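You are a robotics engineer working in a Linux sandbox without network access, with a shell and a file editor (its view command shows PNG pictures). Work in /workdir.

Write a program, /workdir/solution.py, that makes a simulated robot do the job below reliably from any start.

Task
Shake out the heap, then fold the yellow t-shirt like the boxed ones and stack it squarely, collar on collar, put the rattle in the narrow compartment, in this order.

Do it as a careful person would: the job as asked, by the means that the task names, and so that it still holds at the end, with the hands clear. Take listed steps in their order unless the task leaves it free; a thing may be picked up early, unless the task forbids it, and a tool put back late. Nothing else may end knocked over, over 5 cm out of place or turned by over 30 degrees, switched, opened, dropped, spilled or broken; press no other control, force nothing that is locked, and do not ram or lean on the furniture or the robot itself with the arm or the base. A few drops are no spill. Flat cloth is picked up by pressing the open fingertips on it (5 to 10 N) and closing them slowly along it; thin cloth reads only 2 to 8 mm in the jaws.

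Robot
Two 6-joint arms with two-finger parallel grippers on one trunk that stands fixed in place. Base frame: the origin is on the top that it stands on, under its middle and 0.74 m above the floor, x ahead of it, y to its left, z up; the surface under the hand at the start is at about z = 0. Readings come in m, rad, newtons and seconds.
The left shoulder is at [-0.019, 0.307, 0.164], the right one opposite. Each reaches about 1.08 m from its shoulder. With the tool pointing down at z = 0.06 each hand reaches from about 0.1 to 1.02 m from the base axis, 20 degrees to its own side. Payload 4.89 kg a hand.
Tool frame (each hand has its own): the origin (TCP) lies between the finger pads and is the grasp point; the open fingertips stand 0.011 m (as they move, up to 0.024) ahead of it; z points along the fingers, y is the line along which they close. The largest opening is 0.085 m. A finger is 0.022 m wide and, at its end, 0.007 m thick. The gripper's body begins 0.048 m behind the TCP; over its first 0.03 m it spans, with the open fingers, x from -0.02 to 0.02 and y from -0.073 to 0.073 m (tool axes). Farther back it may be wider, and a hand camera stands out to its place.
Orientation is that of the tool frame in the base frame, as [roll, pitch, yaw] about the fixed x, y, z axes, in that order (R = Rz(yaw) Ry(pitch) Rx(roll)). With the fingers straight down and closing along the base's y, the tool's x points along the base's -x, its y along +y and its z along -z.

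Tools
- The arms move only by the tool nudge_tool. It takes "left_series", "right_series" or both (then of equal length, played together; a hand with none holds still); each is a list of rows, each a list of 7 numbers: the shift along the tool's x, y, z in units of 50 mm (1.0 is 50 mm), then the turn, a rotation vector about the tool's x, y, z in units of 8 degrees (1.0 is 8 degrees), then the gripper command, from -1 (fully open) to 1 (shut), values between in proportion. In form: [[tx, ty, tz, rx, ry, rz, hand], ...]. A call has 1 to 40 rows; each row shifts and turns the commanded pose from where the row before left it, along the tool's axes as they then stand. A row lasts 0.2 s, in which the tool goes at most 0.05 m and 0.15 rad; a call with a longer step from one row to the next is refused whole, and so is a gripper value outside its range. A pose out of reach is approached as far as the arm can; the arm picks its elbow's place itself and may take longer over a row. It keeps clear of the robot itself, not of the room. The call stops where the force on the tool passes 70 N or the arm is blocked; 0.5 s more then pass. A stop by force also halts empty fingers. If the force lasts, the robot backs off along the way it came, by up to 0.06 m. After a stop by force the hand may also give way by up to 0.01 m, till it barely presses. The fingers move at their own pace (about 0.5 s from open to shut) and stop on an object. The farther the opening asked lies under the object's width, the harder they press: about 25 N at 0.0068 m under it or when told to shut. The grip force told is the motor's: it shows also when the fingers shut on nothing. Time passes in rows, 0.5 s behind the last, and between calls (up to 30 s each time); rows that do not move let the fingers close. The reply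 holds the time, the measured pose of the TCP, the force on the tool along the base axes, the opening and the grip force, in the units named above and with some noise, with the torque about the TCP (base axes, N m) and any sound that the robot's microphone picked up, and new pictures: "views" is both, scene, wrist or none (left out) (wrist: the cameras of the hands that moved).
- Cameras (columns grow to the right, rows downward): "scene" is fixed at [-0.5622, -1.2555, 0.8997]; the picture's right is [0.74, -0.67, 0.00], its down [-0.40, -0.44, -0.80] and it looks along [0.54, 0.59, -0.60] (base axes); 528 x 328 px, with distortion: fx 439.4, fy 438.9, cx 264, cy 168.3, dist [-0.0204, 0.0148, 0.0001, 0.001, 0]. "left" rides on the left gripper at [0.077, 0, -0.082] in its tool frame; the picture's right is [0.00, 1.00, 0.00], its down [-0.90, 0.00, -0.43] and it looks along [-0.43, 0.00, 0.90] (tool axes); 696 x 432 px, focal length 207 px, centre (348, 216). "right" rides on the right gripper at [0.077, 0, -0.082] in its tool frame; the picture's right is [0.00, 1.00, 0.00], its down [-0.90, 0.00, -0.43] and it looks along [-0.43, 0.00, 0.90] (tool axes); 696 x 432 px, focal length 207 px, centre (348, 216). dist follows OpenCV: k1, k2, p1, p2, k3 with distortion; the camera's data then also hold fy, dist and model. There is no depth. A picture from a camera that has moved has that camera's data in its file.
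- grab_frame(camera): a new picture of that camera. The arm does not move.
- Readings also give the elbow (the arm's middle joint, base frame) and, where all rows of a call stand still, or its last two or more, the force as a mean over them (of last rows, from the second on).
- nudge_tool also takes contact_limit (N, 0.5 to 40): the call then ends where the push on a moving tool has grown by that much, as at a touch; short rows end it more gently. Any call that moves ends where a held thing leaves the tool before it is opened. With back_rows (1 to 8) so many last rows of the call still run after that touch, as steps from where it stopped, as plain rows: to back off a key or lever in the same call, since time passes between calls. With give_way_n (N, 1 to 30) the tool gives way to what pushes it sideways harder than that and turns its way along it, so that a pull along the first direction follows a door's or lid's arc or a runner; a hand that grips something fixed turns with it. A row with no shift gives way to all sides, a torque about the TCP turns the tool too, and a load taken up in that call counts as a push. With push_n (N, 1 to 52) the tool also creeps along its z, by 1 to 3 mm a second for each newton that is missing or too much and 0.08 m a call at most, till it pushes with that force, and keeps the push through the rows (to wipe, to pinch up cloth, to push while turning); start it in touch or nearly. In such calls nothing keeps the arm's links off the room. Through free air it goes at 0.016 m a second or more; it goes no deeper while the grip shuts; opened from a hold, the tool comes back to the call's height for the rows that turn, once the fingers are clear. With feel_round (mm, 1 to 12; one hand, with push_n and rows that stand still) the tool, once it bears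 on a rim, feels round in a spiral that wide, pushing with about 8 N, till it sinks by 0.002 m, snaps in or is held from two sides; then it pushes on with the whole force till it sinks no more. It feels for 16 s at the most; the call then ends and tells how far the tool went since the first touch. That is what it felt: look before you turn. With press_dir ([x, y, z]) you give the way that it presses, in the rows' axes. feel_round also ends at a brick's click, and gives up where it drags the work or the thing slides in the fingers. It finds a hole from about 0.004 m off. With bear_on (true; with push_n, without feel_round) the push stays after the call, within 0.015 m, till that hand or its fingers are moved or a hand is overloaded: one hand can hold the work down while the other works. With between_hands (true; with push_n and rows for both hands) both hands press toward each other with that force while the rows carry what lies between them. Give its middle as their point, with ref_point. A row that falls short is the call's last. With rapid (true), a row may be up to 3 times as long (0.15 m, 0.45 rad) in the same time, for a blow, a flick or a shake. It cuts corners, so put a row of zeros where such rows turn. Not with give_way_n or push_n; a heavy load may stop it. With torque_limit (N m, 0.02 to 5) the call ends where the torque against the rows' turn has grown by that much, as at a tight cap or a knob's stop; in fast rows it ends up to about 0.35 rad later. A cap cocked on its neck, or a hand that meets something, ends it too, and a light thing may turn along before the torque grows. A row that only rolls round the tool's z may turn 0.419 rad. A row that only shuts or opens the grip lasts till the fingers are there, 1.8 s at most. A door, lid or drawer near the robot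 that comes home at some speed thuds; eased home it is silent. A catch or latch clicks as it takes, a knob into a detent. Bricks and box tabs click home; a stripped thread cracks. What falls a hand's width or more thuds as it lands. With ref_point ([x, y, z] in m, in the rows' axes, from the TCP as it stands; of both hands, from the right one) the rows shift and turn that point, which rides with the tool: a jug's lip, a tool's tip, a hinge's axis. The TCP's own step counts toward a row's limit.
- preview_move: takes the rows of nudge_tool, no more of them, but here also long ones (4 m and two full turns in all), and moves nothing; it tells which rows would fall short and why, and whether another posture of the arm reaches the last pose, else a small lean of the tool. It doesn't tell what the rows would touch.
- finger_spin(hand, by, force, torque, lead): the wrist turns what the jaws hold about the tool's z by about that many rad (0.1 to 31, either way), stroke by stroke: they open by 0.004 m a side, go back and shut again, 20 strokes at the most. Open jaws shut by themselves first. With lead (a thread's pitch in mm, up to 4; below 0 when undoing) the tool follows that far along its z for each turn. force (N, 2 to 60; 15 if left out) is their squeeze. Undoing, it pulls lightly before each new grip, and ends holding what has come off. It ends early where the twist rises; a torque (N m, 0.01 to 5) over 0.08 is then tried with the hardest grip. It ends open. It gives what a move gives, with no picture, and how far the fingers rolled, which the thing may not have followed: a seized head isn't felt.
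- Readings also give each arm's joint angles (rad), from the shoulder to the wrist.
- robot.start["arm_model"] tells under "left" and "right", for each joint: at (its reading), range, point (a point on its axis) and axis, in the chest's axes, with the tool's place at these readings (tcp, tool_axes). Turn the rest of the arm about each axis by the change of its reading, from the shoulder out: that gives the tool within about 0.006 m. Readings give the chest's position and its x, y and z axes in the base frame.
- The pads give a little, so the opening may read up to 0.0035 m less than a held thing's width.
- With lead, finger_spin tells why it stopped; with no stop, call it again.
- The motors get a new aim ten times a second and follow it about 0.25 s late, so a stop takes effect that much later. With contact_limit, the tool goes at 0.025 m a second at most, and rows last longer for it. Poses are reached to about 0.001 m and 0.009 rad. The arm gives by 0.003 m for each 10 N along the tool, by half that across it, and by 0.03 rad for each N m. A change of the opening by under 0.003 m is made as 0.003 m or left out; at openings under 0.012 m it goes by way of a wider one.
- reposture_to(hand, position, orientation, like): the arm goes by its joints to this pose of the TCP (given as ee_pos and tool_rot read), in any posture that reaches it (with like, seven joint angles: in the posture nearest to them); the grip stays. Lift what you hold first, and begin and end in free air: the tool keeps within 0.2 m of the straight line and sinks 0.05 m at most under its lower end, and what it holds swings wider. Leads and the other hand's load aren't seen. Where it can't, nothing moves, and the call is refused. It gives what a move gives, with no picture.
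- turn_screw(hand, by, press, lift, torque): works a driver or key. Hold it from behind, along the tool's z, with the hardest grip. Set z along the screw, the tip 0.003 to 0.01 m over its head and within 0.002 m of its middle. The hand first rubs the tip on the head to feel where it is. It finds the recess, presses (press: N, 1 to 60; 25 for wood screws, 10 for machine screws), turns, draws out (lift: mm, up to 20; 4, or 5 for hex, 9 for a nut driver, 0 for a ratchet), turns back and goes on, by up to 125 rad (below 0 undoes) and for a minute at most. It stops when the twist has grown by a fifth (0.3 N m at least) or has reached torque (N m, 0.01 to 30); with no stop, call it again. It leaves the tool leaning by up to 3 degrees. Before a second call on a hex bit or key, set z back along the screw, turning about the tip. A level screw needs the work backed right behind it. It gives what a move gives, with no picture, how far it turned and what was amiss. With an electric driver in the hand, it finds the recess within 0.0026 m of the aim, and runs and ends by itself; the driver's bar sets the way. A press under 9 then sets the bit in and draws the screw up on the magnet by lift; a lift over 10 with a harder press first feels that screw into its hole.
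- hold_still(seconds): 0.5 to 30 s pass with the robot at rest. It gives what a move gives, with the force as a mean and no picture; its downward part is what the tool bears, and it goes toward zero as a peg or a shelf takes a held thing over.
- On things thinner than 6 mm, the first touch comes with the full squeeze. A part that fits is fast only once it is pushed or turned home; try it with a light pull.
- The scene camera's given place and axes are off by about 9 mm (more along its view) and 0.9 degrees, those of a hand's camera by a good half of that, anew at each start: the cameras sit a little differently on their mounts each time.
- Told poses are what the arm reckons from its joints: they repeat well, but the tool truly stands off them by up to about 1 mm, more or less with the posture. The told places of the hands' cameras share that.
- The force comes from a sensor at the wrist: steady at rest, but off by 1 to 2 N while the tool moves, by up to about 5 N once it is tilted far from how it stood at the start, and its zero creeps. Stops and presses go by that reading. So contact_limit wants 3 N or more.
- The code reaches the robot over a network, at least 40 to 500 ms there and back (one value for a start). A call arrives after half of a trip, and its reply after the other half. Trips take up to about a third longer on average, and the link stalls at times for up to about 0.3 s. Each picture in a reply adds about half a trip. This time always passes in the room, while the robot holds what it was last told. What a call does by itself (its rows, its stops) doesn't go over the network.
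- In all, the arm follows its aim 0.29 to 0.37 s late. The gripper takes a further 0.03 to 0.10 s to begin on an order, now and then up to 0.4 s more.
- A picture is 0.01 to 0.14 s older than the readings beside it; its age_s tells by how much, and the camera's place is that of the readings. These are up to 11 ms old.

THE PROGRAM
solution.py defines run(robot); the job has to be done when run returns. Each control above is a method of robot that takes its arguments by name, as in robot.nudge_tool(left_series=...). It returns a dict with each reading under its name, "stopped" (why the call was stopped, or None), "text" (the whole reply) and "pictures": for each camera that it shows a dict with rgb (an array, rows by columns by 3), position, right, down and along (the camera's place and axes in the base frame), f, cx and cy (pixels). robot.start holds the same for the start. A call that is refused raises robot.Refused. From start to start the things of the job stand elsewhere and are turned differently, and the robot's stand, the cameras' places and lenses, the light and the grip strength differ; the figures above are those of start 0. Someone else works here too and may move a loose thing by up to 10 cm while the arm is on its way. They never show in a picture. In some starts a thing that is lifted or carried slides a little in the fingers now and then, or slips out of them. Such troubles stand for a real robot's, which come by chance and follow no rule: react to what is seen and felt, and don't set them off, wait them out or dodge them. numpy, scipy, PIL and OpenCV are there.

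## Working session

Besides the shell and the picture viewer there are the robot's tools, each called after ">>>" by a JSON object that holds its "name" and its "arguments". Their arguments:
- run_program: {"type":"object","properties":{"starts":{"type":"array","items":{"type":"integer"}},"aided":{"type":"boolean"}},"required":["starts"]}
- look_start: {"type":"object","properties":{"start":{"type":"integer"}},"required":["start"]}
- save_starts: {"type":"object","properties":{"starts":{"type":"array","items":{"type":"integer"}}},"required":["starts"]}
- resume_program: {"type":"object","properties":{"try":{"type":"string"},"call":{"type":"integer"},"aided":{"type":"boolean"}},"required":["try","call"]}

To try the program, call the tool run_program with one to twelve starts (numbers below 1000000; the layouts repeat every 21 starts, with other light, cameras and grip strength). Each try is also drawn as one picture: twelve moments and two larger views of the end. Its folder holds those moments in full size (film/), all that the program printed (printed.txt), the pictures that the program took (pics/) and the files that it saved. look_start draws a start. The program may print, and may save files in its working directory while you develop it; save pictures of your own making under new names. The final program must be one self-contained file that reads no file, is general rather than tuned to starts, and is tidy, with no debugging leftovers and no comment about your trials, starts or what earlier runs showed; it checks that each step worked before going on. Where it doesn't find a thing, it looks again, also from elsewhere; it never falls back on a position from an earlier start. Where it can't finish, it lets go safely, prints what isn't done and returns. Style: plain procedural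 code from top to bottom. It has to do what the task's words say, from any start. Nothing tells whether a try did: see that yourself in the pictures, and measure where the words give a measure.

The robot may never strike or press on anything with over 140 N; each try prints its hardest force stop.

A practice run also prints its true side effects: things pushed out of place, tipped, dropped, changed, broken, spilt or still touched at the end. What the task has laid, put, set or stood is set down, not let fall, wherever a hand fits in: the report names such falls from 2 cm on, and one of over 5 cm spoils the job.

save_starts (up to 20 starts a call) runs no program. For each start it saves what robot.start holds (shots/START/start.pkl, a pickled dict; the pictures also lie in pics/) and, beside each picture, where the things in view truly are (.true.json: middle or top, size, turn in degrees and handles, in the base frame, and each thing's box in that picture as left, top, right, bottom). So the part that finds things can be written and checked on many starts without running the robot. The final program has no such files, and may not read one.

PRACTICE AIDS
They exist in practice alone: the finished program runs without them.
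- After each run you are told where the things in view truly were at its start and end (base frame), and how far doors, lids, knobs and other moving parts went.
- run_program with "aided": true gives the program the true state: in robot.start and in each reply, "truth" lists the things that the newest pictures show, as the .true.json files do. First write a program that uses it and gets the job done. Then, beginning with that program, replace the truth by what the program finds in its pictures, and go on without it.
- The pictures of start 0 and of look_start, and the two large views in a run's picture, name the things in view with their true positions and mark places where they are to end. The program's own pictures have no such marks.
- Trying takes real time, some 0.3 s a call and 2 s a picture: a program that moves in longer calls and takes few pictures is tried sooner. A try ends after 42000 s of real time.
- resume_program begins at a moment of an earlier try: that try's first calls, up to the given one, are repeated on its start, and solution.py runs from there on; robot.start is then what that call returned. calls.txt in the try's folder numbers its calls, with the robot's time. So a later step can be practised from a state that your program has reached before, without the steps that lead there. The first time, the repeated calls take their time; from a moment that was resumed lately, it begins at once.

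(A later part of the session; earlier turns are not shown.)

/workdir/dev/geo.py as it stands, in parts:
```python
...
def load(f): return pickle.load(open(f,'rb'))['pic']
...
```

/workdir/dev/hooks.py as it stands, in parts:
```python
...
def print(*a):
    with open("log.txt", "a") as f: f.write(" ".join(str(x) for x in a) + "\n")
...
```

```bash
cd /workdir; cat src/d_rattle.py; echo ------; cat dev/hooks.py; echo ------; cat dev/e5.py; echo -----; cat dev/e6.py; echo ----; cat dev/dry.py; cat dev/mk.sh
```

```text
# ---------------------------------------------------------------- putting the rattle away

OPEN_TABLE = np.array([0.33, -0.10])
RATTLE_VIEWS = [("right", (0.24, -0.06), 0.22, 0, (-20, 0)), ("left", (0.22, 0.12), 0.22, 0, (-20, 0)),
                ("right", (0.14, -0.13), 0.20, 30, (-15, 0)), ("right", (0.42, -0.30), 0.29, 0, (0, 0)),
                ("right", (0.40, -0.65), 0.29, 0, (-10, 0)), ("right", (0.16, -0.74), 0.25, 0, (-15, 0)),
                ("left", (0.45, 0.22), 0.29, 0, (0, 0))]


def see_rattle():
    for hand, *view in RATTLE_VIEWS:
        if route({hand: at(*view, WIDE)}):
            rattle = find_rattle(*look_from({hand: at(*view, WIDE)}))
            if rattle:
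                return rattle
    raise Trouble("the rattle is not in sight")


def over_compartment(pile):
    """Pictures of the narrow compartment, from one place after another."""
    place = on_shirt(pile, pile["length"] + 0.06, 0.0)
    for shift, lean in (((0.09, -0.03), (-15, 0)), ((0.08, -0.09), (-15, 10)), ((0.14, -0.03), (-20, 0))):
        view = {"right": at(place + shift, 0.22, 0, lean, WIDE)}
        if route(view):
            yield look_from(view)[0]


def see_compartment(pile):
    for picture in over_compartment(pile):
        compartment = find_compartment(picture, pile)
        if compartment:
            return compartment
    raise Trouble("the narrow compartment is not in sight")


def beside_rattle(point, yaw, pitch, roll, back=0.0, **rest):
    """The waypoint with the fingers round a point of the rattle, or that far back from it; the rattle lies along yaw."""
    axes = turn([0, 0, np.radians(yaw)]) @ turn([np.radians(roll), 0, 0]) @ turn([0, np.radians(pitch), 0]) @ UPRIGHT
    tips = point + (0.009 - back) * axes[:, 2]
    return at(tips[:2], tips[2], *attitude(axes, yaw), **rest)


def rattle_plans(rattle, compartment, pile):
    """Ways to carry the rattle: straight to the compartment or, where that can't be done, out onto the open table."""
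    def plan(hand, shift, yaw, pitch, roll, goal, goal_yaw, goal_roll, via):
        point = rattle["middle"] + np.r_[shift * rattle["axis"], 0]
        out, clear = point + (0.04, 0, 0.03), np.r_[max(point[0], 0.22), point[1], max(point[2] + 0.05, 0.08)]
        opening = 0.06 if shift else 0.04
        return {"hand": hand, "stays": hand == "right" and len(via) > 0, "width": BALL if shift else 0.012,
                "hover": beside_rattle(point, yaw, pitch, roll, 0.075, grip=WIDE),
                "reach": [beside_rattle(point, yaw, pitch, roll, 0.045, grip=opening), beside_rattle(point, yaw, pitch, roll, pace=0.02)],
                "carry": [beside_rattle(out, yaw, pitch, roll, pace=0.025), beside_rattle(clear, yaw, pitch, roll)]
                + [beside_rattle(place, yaw + (goal_yaw - yaw) * part, pitch, 0) for place, part in via]
                + [beside_rattle(goal, goal_yaw, pitch, goal_roll, back) for back in (0.14 if via else 0.06, 0.012)],
                "lower": [beside_rattle(goal, goal_yaw, pitch, goal_roll, -0.012, pace=0.003)],
                "leave": [at(grip=opening - 0.01), beside_rattle(goal, goal_yaw, pitch, goal_roll, 0.14, pace=0.03)]}

    facing = heading(rattle["axis"])
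    toward_pile = -pile["axis"]
    via = [(np.r_[0.37, -0.28, 0.16], 0.4), (np.r_[0.31, -0.64, 0.17], 0.8)]
    for pitch in (0, 15, -15, 28, -28):
        for yaw in yaws_for("right", facing + 90):
            for goal_yaw in yaws_for("right", heading(compartment["axis"]) + 90):
                goal = np.r_[compartment["middle"], 0.004 + BALL / 2]
                roll = 12 * np.sign(across(along(goal_yaw)) @ toward_pile)
                yield plan("right", 0.0, yaw, pitch, 0, goal, goal_yaw, roll, via)
    if np.linalg.norm(rattle["middle"][:2] - OPEN_TABLE) > 0.05:
        ball = BALLS_APART / 2
        ways = [(shift, twist, pitch, roll) for shift, twists in ((0.0, [0]), (ball, [0, 25, -25]), (-ball, [0, 25, -25]))
                for twist in twists for pitch in (0, 15, -15, 28, -28) + (42, -42) * (shift != 0) for roll in (0, 14, -14)]
        for shift, twist, pitch, roll in sorted(ways, key=lambda way: np.abs(way) @ (800, 1, 1, 2)):
            for hand in HANDS if rattle["middle"][1] > 0 else HANDS[::-1]:
                for yaw in yaws_for(hand, facing + twist + 90):
                    yield plan(hand, shift, yaw, pitch, roll, np.r_[OPEN_TABLE, BALL / 2], np.clip(yaw, -60, 60), roll, [])


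def carry_rattle(rattle, compartment, pile):
    """Takes the rattle one stage on, unless it turns out to lie elsewhere. Tells where it is seen then, if it is."""
    best = None
    for plan in rattle_plans(rattle, compartment, pile):
        hand = plan["hand"]
        found = route({hand: plan["hover"]}, {hand: plan["reach"] + plan["carry"] + plan["lower"] + plan["leave"]})
        if found and (best is None or found[1] > best[1] + 0.002):
            best = (*found, plan)
        if best and best[1] > 0.01:
            break
    if best is None:
        raise Trouble("no clear way to the rattle")
    way, _, plan = best
    hand = plan["hand"]
    move(way)
    seen = find_rattle(take_picture(hand))
    if seen is None or np.linalg.norm(seen["middle"] - rattle["middle"]) > 0.004 or abs(seen["axis"] @ rattle["axis"]) < 0.99:
        return seen
    move({hand: plan["reach"] + [at(grip=plan["width"] - 0.01)]})
    if abs(S["width"][hand] - plan["width"]) > 0.007:
        raise Trouble("the fingers missed the rattle")
    move({hand: plan["carry"]})
    if S["width"][hand] < plan["width"] - 0.007:
        raise Trouble("the rattle slipped from the fingers")
    move({hand: plan["lower"]}, contact_limit=4.0)
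    move({hand: plan["leave"]})
    return None


def rattle_is_in(compartment, pile):
    for picture in over_compartment(pile):
        rattle = find_rattle(picture)
        if rattle:
            u, v = in_shirt({"origin": compartment["middle"], "axis": compartment["axis"]}, rattle["middle"][:2])
            return abs(u) < compartment["length"] / 2 and abs(v) < 0.03 and rattle["middle"][2] < 0.04
    return False


def put_rattle_away(pile):
    compartment, rattle = see_compartment(pile), None
    for _ in range(12):
        try:
            rattle = carry_rattle(rattle or see_rattle(), compartment, pile)
        except Trouble as trouble:
            print("Trying again:", trouble)
            rattle = None
            set_down()
        if rattle is None and S["pose"]["right"][1] < -0.45 and rattle_is_in(compartment, pile):
            return
    raise Trouble("the rattle would not go into its compartment")
------
# ---------------------------------------------------------------- development hooks
import time, pickle, traceback
np.set_printoptions(precision=3, suppress=True, linewidth=200)
D = {"n": 0}
def print(*a):
    with open("log.txt", "a") as f: f.write(" ".join(str(x) for x in a) + "\n")
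def spy(robot):
    for name in ("nudge_tool", "grab_frame"):
        pass
class Spy:
    def __init__(s, robot):
        s.r = robot; s.Refused = robot.Refused; s.start = dict(robot.start); D["truth"] = s.start.get("truth"); D["t"] = s.start.get("t", 0); D["call"] = 0
        if "arm_model" not in s.start:
            o = pickle.load(open("/workdir/shots/0/start.pkl", "rb")); s.start["arm_model"] = o["arm_model"]; s.start.setdefault("chest position", o["chest position"])
    def nudge_tool(s, **kw):
        t0 = time.time(); r = s.r.nudge_tool(**kw); D["call"] += 1
        hs = [h for h in HANDS if h + "_series" in kw]
        print("%3d move %2d rows t=%.1f dt=%.1f real %.0f" % (D["call"], len(kw[hs[0] + "_series"]), r["t"], r["t"] - D["t"], time.time() - t0),
              *["%s %s w=%.4f F=%s" % (h[0], np.array(r[h + "_ee_pos"]), r[h + "_width"], r[h + "_force"]) for h in hs], (r["stopped"] or "")[:110])
        if "sound" in r["text"] or "heard" in r["text"]: print("      ", [l for l in r["text"].split("\n") if "sound" in l or "heard" in l])
        D["t"] = r["t"]
        return r
    def grab_frame(s, **kw):
        r = s.r.grab_frame(**kw); D["call"] += 1
        if r.get("truth"): D["truth"] = r["truth"]
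        return r
    def __getattr__(s, k): return getattr(s.r, k)
def tee():
    for t in D.get("truth") or []:
        if t["name"].startswith("yellow"): return {k: v for k, v in t.items() if k not in ("name", "box")}
def save(name, **kw):
    D["n"] += 1
    pickle.dump({**kw, "truth": D.get("truth"), "wall": S["wall"], "call": D["call"], "pose": dict(S["pose"])}, open("p%03d_%s.pkl" % (D["n"], name), "wb"))
def slim(pictures): return [{**p, "free": p["free"].astype(np.float16)} for p in pictures]
_find_cloth, _find_pile, _first_clear = find_cloth, find_pile, first_clear
def find_cloth(pictures, z=0.005):
    c = _find_cloth(pictures, z); save("cloth", pictures=slim(pictures), z=z)
    print("  p%03d cloth" % D["n"], None if c is None else "size %.4f whole %s print %d" % (c["size"], c["whole"], len(c["print"])), tee())
    return c
def find_pile(pictures):
    c = _find_pile(pictures); save("pile", pictures=slim(pictures)); print("  p%03d pile" % D["n"], c, [t for t in D.get("truth") or [] if "narrow" in t["name"]]); return c
def first_clear(plans):
    t0 = time.process_time(); p = _first_clear(plans); print("  plan room %.3f cpu %.1f" % (p["room"], time.process_time() - t0), {h: v[:7] for h, v in p["spots"].items()}, p.get("lean", ""), p.get("way_to_lay", "")); return p
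def shows(sh): return "score %.2f front %s " % (sh["score"], sh["front_up"]) + " ".join("%s %.1f/%.1f" % (k[:3], *sh["shows"][k]) for k in ("collar", "shoulder", "sleeve", "cuff", "side", "hem"))
def peek(*cams):
    for c in cams: save(c, pic=S["robot"].grab_frame(camera=c)["pictures"][c])
    print("  peek p%03d" % D["n"], tee())
def start_no():
    return [0.573, 0.552, 0.553, 0.579, 0.559, 0.52, 0.483, 0.504, 0.572, 0.548, 0.56, 0.545].index(round(tee()["centre"][0], 3))
_find_rattle, _find_compartment = find_rattle, find_compartment
def true(name): return [{k: v for k, v in t.items() if k in ("centre", "top", "yaw", "tilt")} for t in D.get("truth") or [] if name in t["name"]]
def find_rattle(picture):
    r = _find_rattle(picture); save("rattle", pic=slim([picture])[0]); print("  p%03d rattle" % D["n"], r and (r["middle"], round(heading(r["axis"]))), true("rattle")); return r
def find_compartment(picture, pile):
    r = _find_compartment(picture, pile); save("comp", pic=slim([picture])[0], pile=pile); print("  p%03d comp" % D["n"], r, true("narrow")); return r
def start_no():
    import os
    return int(os.getcwd().split("start")[-1])
------
_move = move
def move(path, **o):
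    r = _move(path, **o)
    if o.get("rapid") and D.get("watch"): peek("scene")
    return r
def run(robot):
    global SHOULDER, PICK, DRAG_YAW, FOLD_TILTS
    begin(Spy(robot)); v = start_no(); print("start", v)
    SH = [(0.125, 0, 0.04), (0.125, 90, 0.035), (0.11, 0, 0.04), (0.125, 0, 0.04), (0.125, 90, 0.035), (0.11, 0, 0.04)][v]
    SH2 = [(0.17, 0, 0.04), (0.125, 0, 0.04), (0.125, 45, 0.04), (0.15, -25, 0.04), (0.17, 90, 0.035), (0.17, 0, 0.04)][v]
    PICK = [(0, 0.05), (35, 0.055)][v % 2]
    if v >= 3: DRAG_YAW = 160
    try:
        pictures = look_from(OVER_SIDES); S["wall"] = find_wall(pictures[0]) - 0.003; print("wall", S["wall"])
        pile = see_pile()
        cloth = see_cloth(look_at(find_cloth(pictures)["inside"].mean(0)))
        shake_by_one_end(cloth)
        cloth = see_cloth()
        shake_by_far_ends(cloth)
        D["watch"] = 1
        for k in range(3):
            cloth = see_cloth(); shirt = read_shirt(cloth); print("  ", shows(shirt))
            s = shirt["shows"]
            if k and min(min(s[n]) for n in ("collar", "shoulder", "hem")) > 0.5 and not shirt["front_up"] and (k == 2 or min(s["sleeve"]) > 0.7): break
            if k == 2: return
            if shirt["score"] < 0.85: shake_by_far_ends(cloth); continue
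            SHOULDER = (SH, SH2)[k]
            shake_by_shoulders(cloth, shirt)
        for side in (1, -1):
            fold_side(cloth, shirt, side, pile["width"] / 2 + 0.002)
            cloth = see_cloth(); shirt = follow_shirt(cloth, shirt)
        fold_hem(cloth, shirt, pile["length"] + 0.006)
        cloth = see_cloth(look_at(on_shirt(shirt, 0.115, 0.0)), 0.012); pack = rectangle(cloth, shirt["axis"]); print("pack", pack)
        stack(pack, pile)
        c = on_shirt(pile, 0.115, 0.0)
        see_cloth(look_from({"right": at(c + (0.09, 0), 0.22, 0, (-20, 0), WIDE)}), 0.06)
        peek("scene")
    except Exception:
        print(traceback.format_exc())
-----
_move = move
def move(path, **o):
    r = _move(path, **o)
    if D.get("watch") and any(S["pose"][h][6] < 0.01 for h in HANDS): peek(*D["watch"])
    return r
def run(robot):
    begin(Spy(robot)); S["wall"] = 0.742
    pile = {'origin': np.array([0.346, -0.688]), 'axis': np.array([-1.0, 0.017]), 'length': 0.213, 'width': 0.175, 'top': 0.046}
    try:
        cloth = see_cloth(look_at(np.array([0.585, -0.047])), 0.015); pack = rectangle(cloth, np.array([-1.0, 0.0])); print("pack", pack)
        turn_over(cloth, pack)
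        cloth = see_cloth(look_at(on_shirt(pack, 0.33, 0.0)), 0.015); pack = rectangle(cloth, -pack["axis"]); print("pack", pack)
        D["watch"] = ["right", "scene"]
        stack(pack, pile)
        c = on_shirt(pile, 0.115, 0.0)
        see_cloth(look_from({"right": at(c + (0.09, 0), 0.22, 0, (-20, 0), WIDE)}), 0.06)
        peek("scene")
    except Exception:
        print(traceback.format_exc())
----
# kinematics-only dry run of the steps on drawn shirts
exec(open('/workdir/dev/off.py').read())
class Dry(Rb):
    def __init__(s, st):
        Rb.__init__(s, st); s.r=dict(s.start); s.t=0; s.rows=0
    def nudge_tool(s, views='none', rapid=False, **kw):
        r=dict(s.r)
        for h in HANDS:
            rows=kw.get(h+'_series')
            if not rows: continue
            assert len(rows)<=40
            p=np.array(r[h+'_ee_pos']); R=Rotation.from_euler('xyz',r[h+'_tool_rot']).as_matrix(); q=np.array(r[h+'_joint angles'])
            for w in rows:
                w=np.array(w); k=3 if rapid else 1
                assert np.linalg.norm(w[:3])<=k+1e-6 and np.linalg.norm(w[3:6])*np.radians(8)<=0.15*k+1e-6 and abs(w[6])<=1,w
                p=p+R@w[:3]*0.05; R=R@turn(w[3:6]*np.radians(8)); S['tool'][h]=(p,R); q2=angles_for(h,q,measured_pose(h)); assert q2 is not None,('reach',h,p); q=q2
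            r[h+'_ee_pos']=list(p); r[h+'_tool_rot']=list(Rotation.from_matrix(R).as_euler('xyz')); r[h+'_joint angles']=list(q); r[h+'_width']=max(0.004,(1-w[6])/2*0.085); n=len(rows)
            r[h+'_force']=[0,0,8 if p[2]<0.04 else 0]
        s.t+=0.2*n+0.9; s.r=r; r['stopped']=None; return r
def drawn(poly):
    area=(-0.1,-1.0,0.75,0.56); m=np.zeros((567,1040),np.uint8)
    cv2.fillPoly(m,[np.int32(((np.array(poly)-area[:2])/PIXEL)[:,::-1])],1); c=shape_of(m>0,area); c['print']=[]; c['whole']=True; return c
def drawn_shirt(o,a):
    sh={'origin':np.array(o,float),'axis':along(a),'front_up':False}; return drawn(on_shirt(sh,*pattern()[0].T)),sh
_fc=first_clear
def first_clear(plans):
    t0=time.time(); p=_fc(plans); print('   room %.3f cpu %.1f'%(p['room'],time.time()-t0),{h:v[:6] for h,v in p['spots'].items()},p.get('lean',''),p.get('way_to_lay',''), {h:v[-1][:6] for h,v in row_poses(p['path']).items()} if 0 else ''); return p
def tryit(name,f,*a):
    t=S['robot'].t; print(name)
    try: f(*a); print('   sim %.0f'%(S['robot'].t-t))
    except Trouble as e: print('   TROUBLE',e)
def why(path):
    rows, angles = row_poses(path), dict(S["angles"]); balls = {hand: arm_balls(hand, angles[hand]) for hand in HANDS}; least=(1,'')
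    for i in range(len(next(iter(rows.values())))):
        for hand in rows:
            q=angles[hand]; angles[hand] = angles_for(hand, q, rows[hand][i])
            if angles[hand] is None: return 'reach %s %s from %s'%(hand,rows[hand][i],q)
            b=balls[hand] = arm_balls(hand, angles[hand]); g=[room_gap(x[None]) for x in b]; k=np.argmin(g)
            least=min(least,(g[k],'room %s ball %d %s at %s'%(hand,k,b[k],rows[hand][i])))
            least=min(least,(gap_between(b[:6],b[-6:])-0.01,'self %s at %s'%(hand,rows[hand][i])))
        l, r = balls["left"][:, None], balls["right"][None]
        d=np.linalg.norm(l[..., :3] - r[..., :3], axis=2) - l[..., 3] - r[..., 3]-0.01
        least=min(least,(d.min(),'arms %s at %s'%(np.unravel_index(d.argmin(),d.shape),[rows[h][i][:6] for h in rows])))
    return '%.3f %s'%least
_cl=clearance; VERB=[0]
def clearance(path):
    c=_cl(path)
    if VERB[0]>0 and c<0.012: VERB[0]-=1; print('     ',why(path))
    return c
def layout(st):
    th=[t for f in glob.glob(f'/workdir/shots/{st}/pics/*.true.json') for t in json.load(open(f))['things']]
    n=[t for t in th if 'narrow' in t['name']]; r=[t for t in th if t['name']=='rattle']
    if not n: return None,r
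    a=wrap(n[0]['yaw']+90,180); pc=np.array(n[0]['top'][:2])+0.173*along(a)
    return {'origin':pc+along(a)*0.115,'axis':-along(a),'length':0.229,'width':0.189,'top':0.046,'c':pc,'a':a,'comp':np.array(n[0]['top'][:2])},r
cd /workdir; cat src/[a-y]_*.py dev/hooks.py dev/$1.py > solution.py
```

```bash
cd /workdir; ls runs; ls -t v | head -30; cat dev/show.py dev/big.py dev/off.py; ls runs/015_start2; cat runs/015_start2/log.txt | cut -c1-220; cat runs/015_start2/printed.txt | head -30
```

```text
002_start1
003_start0
004_start0
005_start0
005_start1
005_start2
005_start4
006_start0
006_start1
006_start10
006_start11
006_start2
006_start3
006_start4
006_start5
006_start6
006_start7
006_start8
006_start9
007_start0
007_start1
007_start2
007_start3
007_start4
007_start5
008_start0
008_start1
008_start2
008_start3
008_start4
008_start5
009_start2
010_start5
011_start2
012_start2
013_start2
014_start2
015_start2
016_start106
016_start107
016_start111
016_start112
016_start115
016_start116
016_start117
016_start118
016_start120
016_start121
016_start122
016_start125
017_start112
a.png
b.png
c.png
r.png
scenes1.png
scenes0.png
# show.py out cols scale files... : views from above with outline, pattern and truth
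exec(open('/workdir/dev/off.py').read())
out,cols,sc=sys.argv[1],int(sys.argv[2]),float(sys.argv[3]); ims=[]
for f in sys.argv[4:]:
    d=pickle.load(open(f,'rb')); S['wall']=d['wall']
    if 'pic' in d: im=d['pic']['rgb'].copy(); label(im,f[5:]); ims.append(im); continue
    P=d['pictures']; z=d.get('z',0.045); c=find_cloth(P,z) if 'z' in d else None
    area=(0.14,-0.36,0.74,0.30)
    if c is None or c['inside'][:,1].mean()<-0.45 or c['size']<0.05 and os.environ.get('Z'):
        m=c['inside'].mean(0) if c is not None else np.array([0.22,-0.72]); area=(m[0]-0.2,m[1]-0.22,m[0]+0.2,m[1]+0.22)
    im=rgb_top(P,area,z); t=''
    if c is not None and not os.environ.get('RAW'):
        sh=read_shirt(c); t='%.2f %s a=%.3f'%(sh['score'],'F' if sh['front_up'] else '',c['size'])
        if sh['score']>0.8: dots(im,area,on_shirt(sh,*pattern()[0].T)[::2],(0,0,255))
        dots(im,area,c['outline'][::2],(255,0,0))
    for th in d.get('truth') or []:
        if th['name'].startswith('yellow'):
            for q,col in zip(th['own_corners']+[th['neck']],[(0,0,255),(0,160,255),(255,0,0),(255,0,255),(0,200,0)]): dots(im,area,q[:2],col,3)
    if im.shape[0]<300: im=cv2.resize(im,None,fx=1.5,fy=1.5,interpolation=cv2.INTER_CUBIC)
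    label(im,f[5:-4]+' '+t); ims.append(im)
sheet(out,ims,cols,sc)
# big.py out cols scale files... : tight, enlarged views from above
exec(open('/workdir/dev/off.py').read())
out,cols,sc=sys.argv[1],int(sys.argv[2]),float(sys.argv[3]); ims=[]
for f in sys.argv[4:]:
    d=pickle.load(open(f,'rb')); S['wall']=d['wall']
    if 'pic' in d:
        im=d['pic']['rgb'].copy()
        if 'scene' in f:
            t=[t for t in d['truth'] if t['name'].startswith('yellow')][0]['centre']; c=(project(d['pic'],t)+100).astype(int)
            im=cv2.resize(np.pad(im,((100,100),(100,100),(0,0)))[c[1]-70:c[1]+70,c[0]-70:c[0]+70],None,fx=2*sc,fy=2*sc,interpolation=cv2.INTER_CUBIC)
        label(im,f[5:]); ims.append(im); continue
    P=d['pictures']; z=d.get('z',0.045); c=find_cloth(P,z) if 'z' in d else None
    lo,hi=(c['outline'].min(0)-0.03,c['outline'].max(0)+0.03) if c is not None else ((0.0,-0.95),(0.45,-0.5))
    area=(*lo,*hi); im=cv2.resize(rgb_top(P,area,z),None,fx=sc,fy=sc,interpolation=cv2.INTER_CUBIC)
    px=lambda q:(int((q[1]-area[1])/PIXEL*sc),int((q[0]-area[0])/PIXEL*sc))
    if not os.environ.get('RAW'):
        for th in d.get('truth') or []:
            if th['name'].startswith('yellow'):
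                for q,col in zip(th['own_corners']+[th['neck']],[(0,0,255),(0,160,255),(255,0,0),(255,0,255),(0,200,0)]): cv2.circle(im,px(q),4,col,1)
    for g in np.arange(-1,1,0.05):
        cv2.line(im,(px((0,g))[0],0),(px((0,g))[0],5),(0,0,0)); cv2.line(im,(0,px((g,0))[1]),(5,px((g,0))[1]),(0,0,0))
    label(im,f[5:-4],18); ims.append(im)
sheet(out,ims,cols,1)
# offline helpers: load the source parts and feed them saved pictures
import sys, pickle, glob, time, json, os
from PIL import Image
for f in sorted(glob.glob('/workdir/src/[a-y]_*.py')): exec(compile(open(f).read(), f, 'exec'))
np.set_printoptions(precision=3, suppress=True, linewidth=200)
class Rb:
    class Refused(Exception): pass
    def __init__(s, st): s.start=pickle.load(open(f'/workdir/shots/{st%21 if st%21<20 else 0}/start.pkl','rb'))
    def grab_frame(s, camera): return {'pictures':{camera:s.pic}}
def feed(pic, hand='right'):
    A=np.array([[0,1,0],[-0.9026,0,-0.4305],[-0.4305,0,0.9026]]); B=np.array([pic['right'],pic['down'],pic['along']])
    R=B.T@A; S['tool'][hand]=(pic['position']-R@[0.077,0,-0.082],R); S['robot'].pic=pic
    return take_picture(hand)
def old(f, hand='right'): return feed(pickle.load(open(f,'rb'))['pic'],hand)
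def rgb_top(pics, area, z=0.005):
    return np.dstack([blend(pics,[p['rgb'][...,k] for p in pics],area,z)[0] for k in range(3)]).clip(0,255).astype(np.uint8).copy()
def dots(im, area, pts, c, r=0):
    for q in np.atleast_2d(pts): cv2.circle(im,(int(round((q[1]-area[1])/PIXEL)),int(round((q[0]-area[0])/PIXEL))),r,c,1)
def sheet(out, ims, cols, sc=1):
    h=max(i.shape[0] for i in ims); w=max(i.shape[1] for i in ims)
    ims=[np.pad(i,((0,h-i.shape[0]),(0,w-i.shape[1]),(0,0))) for i in ims]
    while len(ims)%cols: ims.append(ims[0]*0)
    im=np.vstack([np.hstack(ims[i:i+cols]) for i in range(0,len(ims),cols)])
    if sc!=1: im=cv2.resize(im,None,fx=sc,fy=sc,interpolation=cv2.INTER_AREA if sc<1 else cv2.INTER_CUBIC)
    Image.fromarray(im).save(out)
def label(im,t,y=12): cv2.putText(im,t,(3,y),0,0.42,(0,0,160))
def shows(sh): return ' '.join('%s %.1f/%.1f'%(k[:3],*sh['shows'][k]) for k in ('collar','shoulder','sleeve','cuff','side','hem'))
calls.txt
film
film.png
log.txt
p001_cloth.pkl
p002_cloth.pkl
p003_right.pkl
p004_scene.pkl
p005_right.pkl
p006_scene.pkl
p007_right.pkl
p008_scene.pkl
p009_right.pkl
p010_scene.pkl
p011_cloth.pkl
p012_scene.pkl
pics
printed.txt
solution.py
  1 move  3 rows t=120.6 dt=1.3 real 3 l [0.42  0.36  0.225] w=0.0853 F=[-0.2, -0.3, -0.3] r [ 0.608 -0.047  0.244] w=0.0853 F=[-0.1, -0.1, 0.1] 
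  p001 cloth size 0.0381 whole True print 0 {'centre': [0.576, -0.052, 0.016], 'corners': [[0.495, 0.032, 0.028], [0.482, -0.136, 0.006], [0.679, -0.131, 0.008], [0.687, 0.035, 0.005]], 'top_z': 0.05, 'own_corners': [[0.
pack {'origin': array([ 0.703, -0.042]), 'axis': array([-1.   , -0.018]), 'length': np.float64(0.2237312096208085), 'width': np.float64(0.18349100291365356)}
  plan room 0.023 cpu 0.0 {'left': array([  0.498,   0.018,  -0.003, -88.945,   0.145,  -7.888,   0.035]), 'right': array([ 0.492, -0.11 , -0.003, 91.055, -0.145,  7.888,  0.035])}  
  3 move 18 rows t=125.1 dt=4.5 real 27 l [0.503 0.021 0.028] w=0.0376 F=[5.3, -0.6, 17.9] r [ 0.494 -0.113  0.029] w=0.0372 F=[3.2, -0.2, 16.9] 
  4 move  1 rows t=126.6 dt=1.5 real 34 l [0.5   0.022 0.026] w=0.0376 F=[2.9, -1.3, 7.4] 
  5 move  1 rows t=128.2 dt=1.6 real 34 r [ 0.494 -0.113  0.031] w=0.0344 F=[-0.8, -0.6, 3.6] stopped in row 1 (right hand): the held thing left the tool; the commanded pose is now the measured one
  6 move  6 rows t=130.1 dt=1.9 real 53 l [0.508 0.023 0.059] w=0.0068 F=[0.3, -0.7, 0.3] r [ 0.499 -0.114  0.057] w=0.0068 F=[0.2, 0.0, 0.0] 
  7 move 26 rows t=135.9 dt=5.8 real 111 l [0.526 0.021 0.155] w=0.0300 F=[0.5, 0.0, 0.0] r [ 0.521 -0.112  0.154] w=0.0304 F=[0.4, -0.2, -0.1] 
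  8 move 14 rows t=139.6 dt=3.7 real 11 l [0.42  0.359 0.225] w=0.0853 F=[0.0, -0.9, 0.2] r [ 0.395 -0.049  0.243] w=0.0848 F=[0.2, -0.2, -0.2] 
  p002 cloth size 0.0376 whole True print 1056 {'centre': [0.412, -0.048, 0.019], 'corners': [[0.292, -0.106, 0.005], [0.499, -0.137, 0.024], [0.5, 0.038, 0.018], [0.311, 0.044, 0.017]], 'top_z': 0.046, 'own_corners': [[
pack {'origin': array([ 0.28 , -0.032]), 'axis': array([ 0.994, -0.109]), 'length': np.float64(0.23770202597344775), 'width': np.float64(0.17607782122243942)}
  plan room 0.021 cpu 0.3 {'right': array([  0.498,  -0.056,   0.017,  83.731, -34.791,   3.822,   0.055])}  
 10 move 17 rows t=144.2 dt=4.6 real 13 l [0.42  0.36  0.224] w=0.0853 F=[0.0, -0.3, 0.5] r [ 0.512 -0.058  0.036] w=0.0545 F=[0.3, -0.5, 2.4] 
 11 move  1 rows t=145.1 dt=0.9 real 4 r [ 0.512 -0.058  0.035] w=0.0545 F=[-0.3, -0.9, 4.0] 
 12 move  6 rows t=147.0 dt=1.9 real 27 r [ 0.517 -0.058  0.056] w=0.0044 F=[0.9, 0.4, 1.1] 
  peek p004 {'centre': [0.421, -0.048, 0.02], 'corners': [[0.297, -0.102, 0.01], [0.507, -0.138, 0.033], [0.51, 0.037, 0.027], [0.326, 0.052, 0.005]], 'top_z': 0.05, 'own_corners': [[0.37, -0.093, 0.002], [0.343, -0.005,
 15 move 24 rows t=152.8 dt=5.8 real 119 r [ 0.534 -0.615  0.094] w=0.0044 F=[0.5, -0.2, -0.1] 
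  peek p006 {'centre': [0.528, -0.527, 0.027], 'corners': [[0.455, -0.412, 0.012], [0.459, -0.627, 0.061], [0.625, -0.599, 0.052], [0.609, -0.406, 0.002]], 'top_z': 0.088, 'own_corners': [[0.474, -0.478, 0.009], [0.556, 
 18 move 25 rows t=158.7 dt=5.9 real 120 r [ 0.382 -0.729  0.095] w=0.0044 F=[-0.4, -1.8, -2.0] 
  peek p008 {'centre': [0.465, -0.73, 0.028], 'corners': [[0.36, -0.716, 0.037], [0.406, -0.82, 0.059], [0.599, -0.78, 0.002], [0.55, -0.633, 0.011]], 'top_z': 0.088, 'own_corners': [[0.488, -0.674, 0.004], [0.56, -0.737
 21 move 11 rows t=161.8 dt=3.1 real 64 r [ 0.118 -0.689  0.096] w=0.0044 F=[0.3, -0.4, -1.7] 
  peek p010 {'centre': [0.231, -0.685, 0.063], 'corners': [[0.131, -0.655, 0.08], [0.143, -0.777, 0.059], [0.346, -0.767, 0.048], [0.333, -0.596, 0.053]], 'top_z': 0.093, 'own_corners': [[0.295, -0.616, 0.047], [0.325, -
 24 move  8 rows t=164.3 dt=2.5 real 39 r [ 0.087 -0.689  0.169] w=0.0300 F=[-0.3, -0.1, -2.3] 
 25 move 17 rows t=168.3 dt=4.0 real 9 l [0.42  0.36  0.224] w=0.0853 F=[0.1, -0.4, 0.1] r [ 0.33  -0.686  0.242] w=0.0853 F=[-0.2, -0.5, 0.9] 
  p011 cloth size 0.0353 whole True print 982 {'centre': [0.229, -0.684, 0.062], 'corners': [[0.118, -0.663, 0.071], [0.14, -0.776, 0.057], [0.346, -0.767, 0.048], [0.331, -0.596, 0.051]], 'top_z': 0.093, 'own_corners': 
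  peek p012 {'centre': [0.229, -0.684, 0.062], 'corners': [[0.118, -0.663, 0.071], [0.14, -0.776, 0.057], [0.346, -0.767, 0.048], [0.331, -0.596, 0.051]], 'top_z': 0.093, 'own_corners': [[0.292, -0.616, 0.047], [0.324, -
```

View /workdir/start0/pics/000_scene.png

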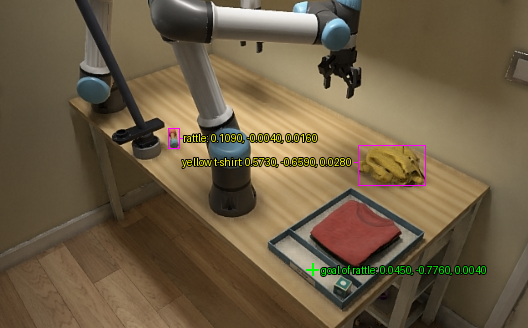

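```bash
cd /workdir; RAW=1 python dev/big.py v/a.png 4 2 runs/015_start2/p001_cloth.pkl runs/015_start2/p002_cloth.pkl runs/015_start2/p011_cloth.pkl runs/015_start2/p012_scene.pkl runs/015_start2/p004_scene.pkl runs/015_start2/p006_scene.pkl runs/015_start2/p008_scene.pkl runs/015_start2/p010_scene.pkl; ls runs/008_start2 runs/011_start2 runs/012_start2; python - <<'E'
import pickle
d=pickle.load(open('/workdir/runs/015_start2/p011_cloth.pkl','rb'))
for t in d['truth']: print(t)
E
```

```text
runs/008_start2:
calls.txt
film
film.png
log.txt
p001_pile.pkl
p002_cloth.pkl
p003_cloth.pkl
p004_cloth.pkl
p005_cloth.pkl
p006_scene.pkl
p007_cloth.pkl
p008_scene.pkl
p009_cloth.pkl
pics
printed.txt
solution.py

runs/011_start2:
calls.txt
film
film.png
log.txt
p001_cloth.pkl
p002_scene.pkl
p003_scene.pkl
p004_cloth.pkl
p005_left.pkl
p006_right.pkl
p007_cloth.pkl
p008_left.pkl
p009_right.pkl
p010_cloth.pkl
pics
printed.txt
solution.py

runs/012_start2:
calls.txt
film
film.png
log.txt
p001_cloth.pkl
p002_scene.pkl
p003_cloth.pkl
p004_left.pkl
p005_scene.pkl
p006_left.pkl
p007_scene.pkl
p008_cloth.pkl
p009_scene.pkl
pics
printed.txt
solution.py
{'name': 'yellow t-shirt', 'centre': [0.229, -0.684, 0.062], 'corners': [[0.118, -0.663, 0.071], [0.14, -0.776, 0.057], [0.346, -0.767, 0.048], [0.331, -0.596, 0.051]], 'top_z': 0.093, 'own_corners': [[0.292, -0.616, 0.047], [0.324, -0.699, 0.054], [0.238, -0.706, 0.056], [0.252, -0.616, 0.075]], 'lies_open': 0.26, 'neck': [0.347, -0.701, 0.047]}
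{'name': 'rattle', 'centre': [0.047, 0.137, 0.016], 'size': [0.102, 0.031, 0.031], 'yaw': -155.0, 'tilt': 0, 'foot_top_z': [0.0, 0.031]}
{'name': 'narrow compartment', 'top': [0.067, -0.681, 0.004], 'size': [0.26, 0.076], 'yaw': -91.0}
{'name': 'folded red t-shirt', 'centre': [0.239, -0.688, 0.035], 'size': [0.189, 0.229, 0.021], 'yaw': -90.0, 'tilt': 0, 'foot_top_z': [0.025, 0.046]}
{'name': 'folded green t-shirt', 'centre': [0.247, -0.688, 0.014], 'size': [0.189, 0.229, 0.021], 'yaw': -92.0, 'tilt': 0, 'foot_top_z': [0.002, 0.026]}
{'name': 'keepsake box', 'centre': [0.205, -0.685, 0.015], 'size': [0.266, 0.356, 0.03], 'yaw': -91.0, 'tilt': 0, 'foot_top_z': [0.0, 0.03]}
{'name': 'toy cube', 'centre': [0.064, -0.781, 0.021], 'size': [0.034, 0.034, 0.034], 'yaw': -79.0, 'tilt': 0, 'foot_top_z': [0.004, 0.038]}
```

View /workdir/v/a.png

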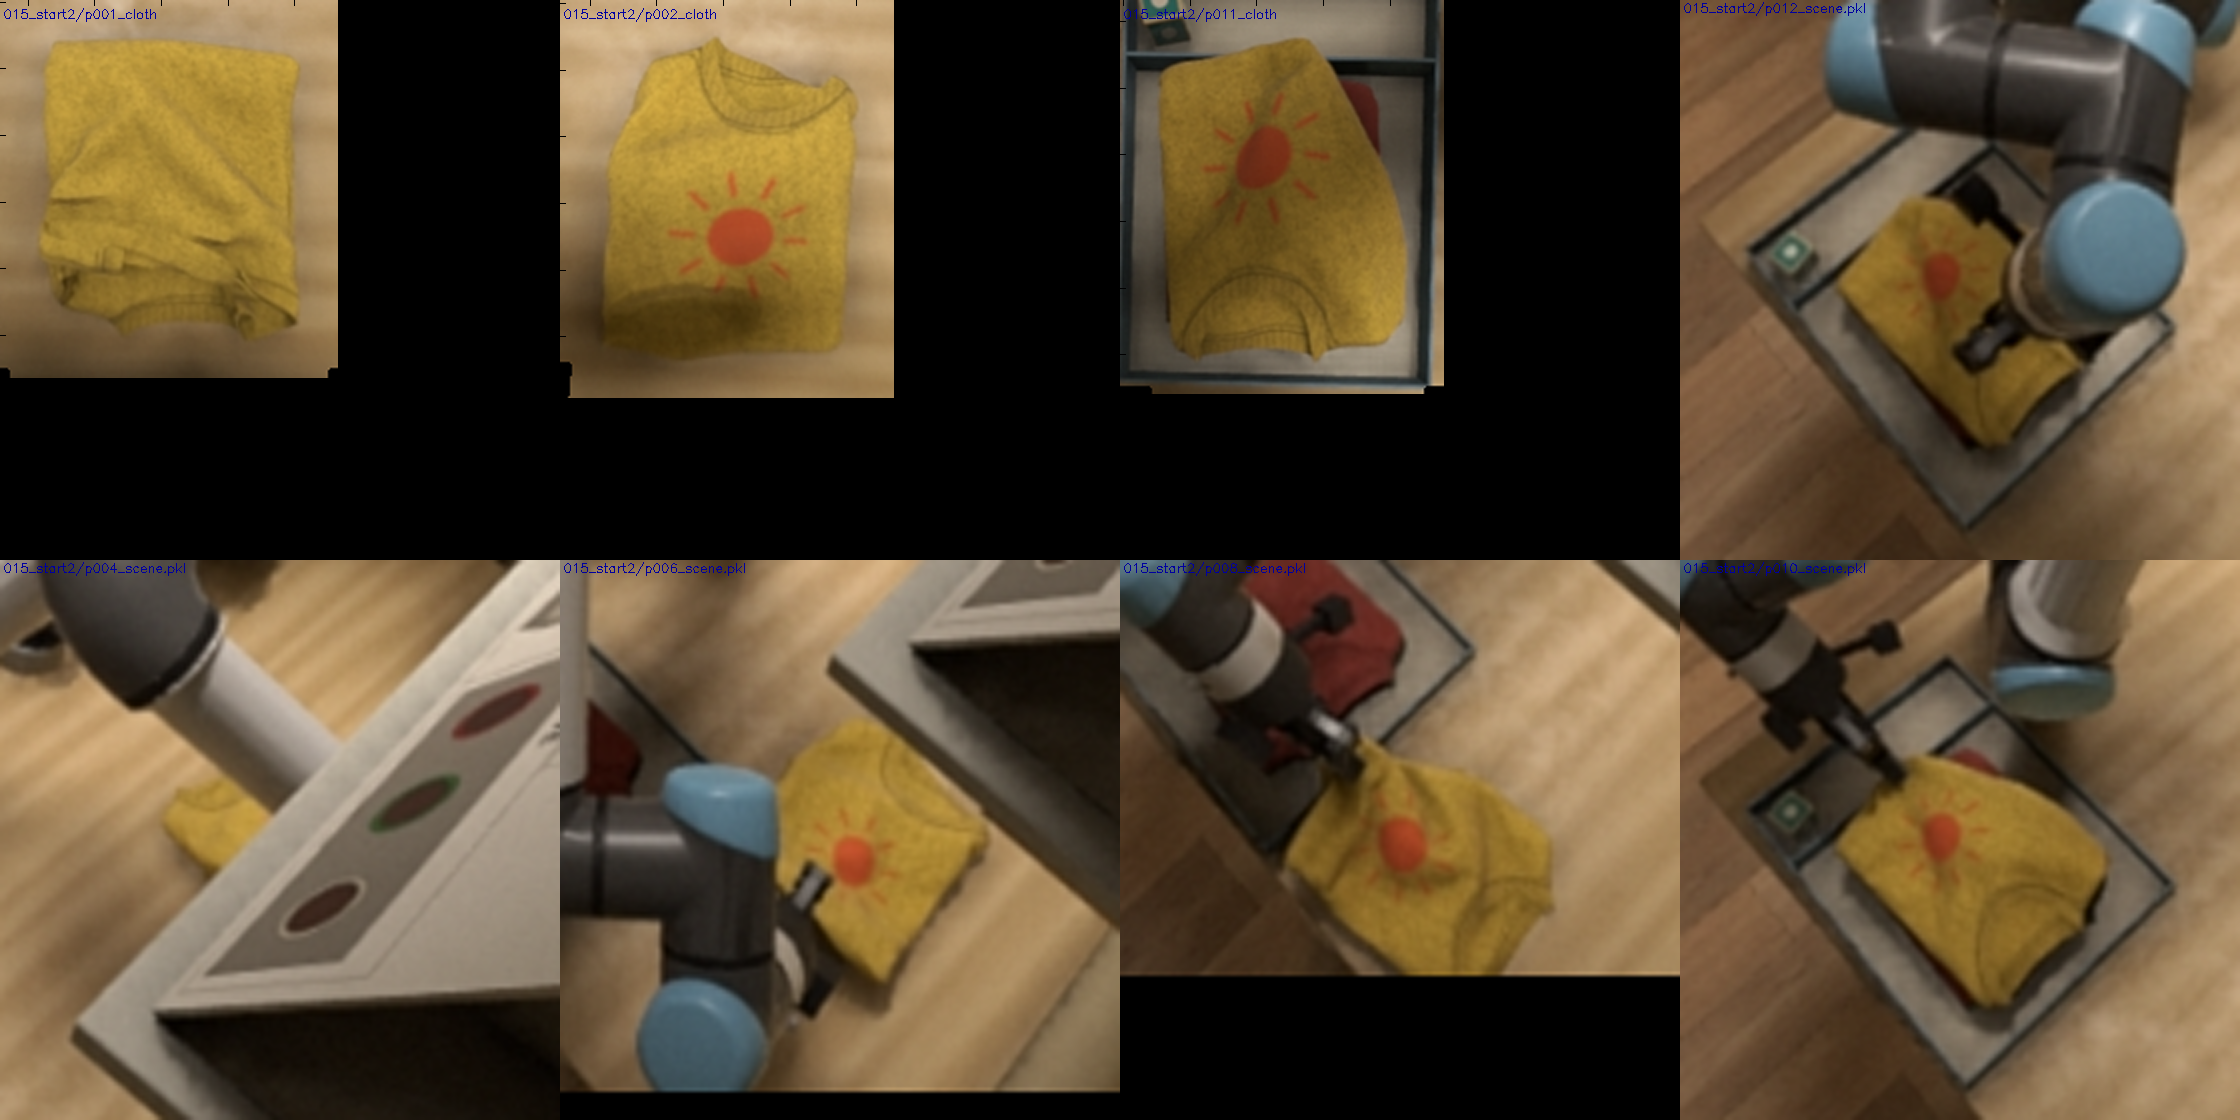

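```bash
cd /workdir; for s in 112 120; do echo == $s; cut -c1-260 runs/016_start$s/log.txt | head -50; done; grep -l "fell short" runs/016*/log.txt; cat /tmp/t1.py; cat dev/e7.py
```

```text
== 112
  1 move  9 rows t=2.7 dt=2.7 real 13 l [0.43  0.27  0.314] w=0.0850 F=[0.3, -0.4, 0.1] r [ 0.46  -0.62   0.314] w=0.0850 F=[-0.1, 0.0, -0.4] 
wall 0.6925
  4 move  8 rows t=6.5 dt=3.8 real 14 l [0.42  0.36  0.224] w=0.0850 F=[0.2, 0.0, 0.7] r [ 0.318 -0.8    0.272] w=0.0850 F=[0.3, 0.0, 0.3] 
  6 move  5 rows t=9.2 dt=2.7 real 12 l [0.42  0.36  0.224] w=0.0850 F=[0.2, -0.1, 0.8] r [ 0.318 -0.68   0.273] w=0.0850 F=[1.1, -0.4, 0.2] 
  p001 pile {'origin': array([ 0.263, -0.648]), 'axis': array([-0.969, -0.248]), 'length': np.float64(0.21835726904282232), 'width': np.float64(0.17680464131896834), 'top': np.float64(0.033000000000000015)} [{'name': 'narrow compartment', 'top': [-0.011, -0.71
  8 move  8 rows t=12.5 dt=3.3 real 19 l [0.42  0.36  0.224] w=0.0850 F=[0.2, -0.1, 0.6] r [ 0.089 -0.746  0.242] w=0.0850 F=[0.6, -0.3, -0.2] 
  p002 comp {'middle': array([-0.014, -0.694]), 'axis': array([ 0.244, -0.97 ]), 'length': np.float64(0.2160000000000002)} [{'top': [-0.011, -0.714, 0.004], 'yaw': -77.0}]
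 10 move 26 rows t=19.4 dt=6.9 real 30 l [0.42  0.36  0.224] w=0.0850 F=[0.0, -0.1, 0.1] r [ 0.245 -0.06   0.244] w=0.0850 F=[0.5, 0.0, -0.3] 
  p003 rattle (array([0.01 , 0.088, 0.016]), 178) [{'centre': [0.013, 0.085, 0.016], 'yaw': 178.0, 'tilt': 0}]
 12 move 10 rows t=38.0 dt=18.6 real 67 l [0.42  0.36  0.224] w=0.0850 F=[0.1, -0.1, 0.3] r [-0.004  0.111  0.1  ] w=0.0850 F=[1.0, -0.4, 0.4] 
  p004 rattle (array([0.016, 0.085, 0.015]), 179) [{'centre': [0.013, 0.085, 0.016], 'yaw': 178.0, 'tilt': 0}]
 14 move  5 rows t=56.5 dt=18.5 real 64 l [0.42  0.36  0.224] w=0.0850 F=[-0.1, -0.3, 0.4] r [0.001 0.106 0.1  ] w=0.0850 F=[0.8, -0.2, 0.9] 
  p005 rattle (array([0.016, 0.085, 0.015]), 179) [{'centre': [0.013, 0.085, 0.016], 'yaw': 178.0, 'tilt': 0}]
 16 move  5 rows t=58.8 dt=2.3 real 7 r [-0.013  0.095  0.054] w=0.0601 F=[1.2, -0.2, 0.4] 
Trying again: a move ended early: it fell short
 17 move 40 rows t=61.5 dt=2.7 real 11 l [0.42  0.36  0.224] w=0.0850 F=[-0.3, 0.1, 0.4] r [-0.013  0.096  0.247] w=0.0211 F=[0.5, -0.7, -0.2] 
Traceback (most recent call last):
  File "solution.py", line 1151, in put_rattle_away
    rattle = carry_rattle(rattle or see_rattle(), compartment, pile)
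  File "solution.py", line 1127, in carry_rattle
    move({hand: plan["reach"] + [at(grip=plan["width"] - 0.01)]})
    ~~~~^^^^^^^^^^^^^^^^^^^^^^^^^^^^^^^^^^^^^^^^^^^^^^^^^^^^^^^^^
  File "solution.py", line 256, in move
    raise Trouble("a move ended early: %s" % (reply["stopped"] or "it fell short"))
<run_path>.Trouble: a move ended early: it fell short

During handling of the above exception, another exception occurred:

Traceback (most recent call last):
  File "solution.py", line 1222, in run
    put_rattle_away(pile)
    ~~~~~~~~~~~~~~~^^^^^^
  File "solution.py", line 1155, in put_rattle_away
    set_down()
    ~~~~~~~~^^
  File "solution.py", line 786, in set_down
    return move(path)
  File "solution.py", line 256, in move
    raise Trouble("a move ended early: %s" % (reply["stopped"] or "it fell short"))
<run_path>.Trouble: a move ended early: it fell short

== 120
Traceback (most recent call last):
  File "solution.py", line 1220, in run
    pictures = look_from(OVER_SIDES); S["wall"] = find_wall(pictures[0]) - 0.003; print("wall", S["wall"])
  File "solution.py", line 359, in look_from
    travel(poses)
    ~~~~~~^^^^^^^
  File "solution.py", line 293, in travel
    raise Trouble("no clear way for the hands")
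<run_path>.Trouble: no clear way for the hands

runs/016_start111/log.txt
runs/016_start112/log.txt
runs/016_start117/log.txt
runs/016_start122/log.txt
exec(open('/workdir/dev/dry.py').read())
for st in range(20):
    p,r=layout(st)
    if not r: continue
    begin(Dry(st)); S['wall']=0.74
    rattle={'middle':np.array(r[0]['centre']),'axis':along(r[0]['yaw'])}
    comp={'middle':p['comp']+0.02*across(along(p['a'])),'axis':across(along(p['a'])),'length':0.2}
    travel({'right':at(*RATTLE_VIEWS[0][1:],WIDE)})
    for stage in range(2):
        t0=time.time(); best=None;n=0
        for plan in rattle_plans(rattle,comp,p):
            hand=plan['hand'];n+=1
            found = route({hand: plan["hover"]}, {hand: plan["reach"] + plan["carry"] + plan["lower"] + plan["leave"]})
            if found and (best is None or found[1] > best[1] + 0.002): best = (*found, plan,n)
            if best and best[1] > 0.01: break
        if best is None: print(st,stage,'NONE',time.time()-t0); break
        pl=best[2]; print(st,stage,rattle['middle'],pl['hand'],pl['stays'],pl['width'],'room %.3f n %d/%d cpu %.1f'%(best[1],best[3],n,time.time()-t0),pl['reach'][-1][:6],pl['lower'][0][:6])
        if pl['stays']: break
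        rattle={'middle':np.r_[OPEN_TABLE,0.016],'axis':along(pl['lower'][0][3])}
def run(robot):
    begin(Spy(robot))
    try:
        pictures = look_from(OVER_SIDES); S["wall"] = find_wall(pictures[0]) - 0.003; print("wall", S["wall"])
        pile = see_pile()
        put_rattle_away(pile)
        print("DONE")
        travel({})
    except Exception:
        print(traceback.format_exc())
```

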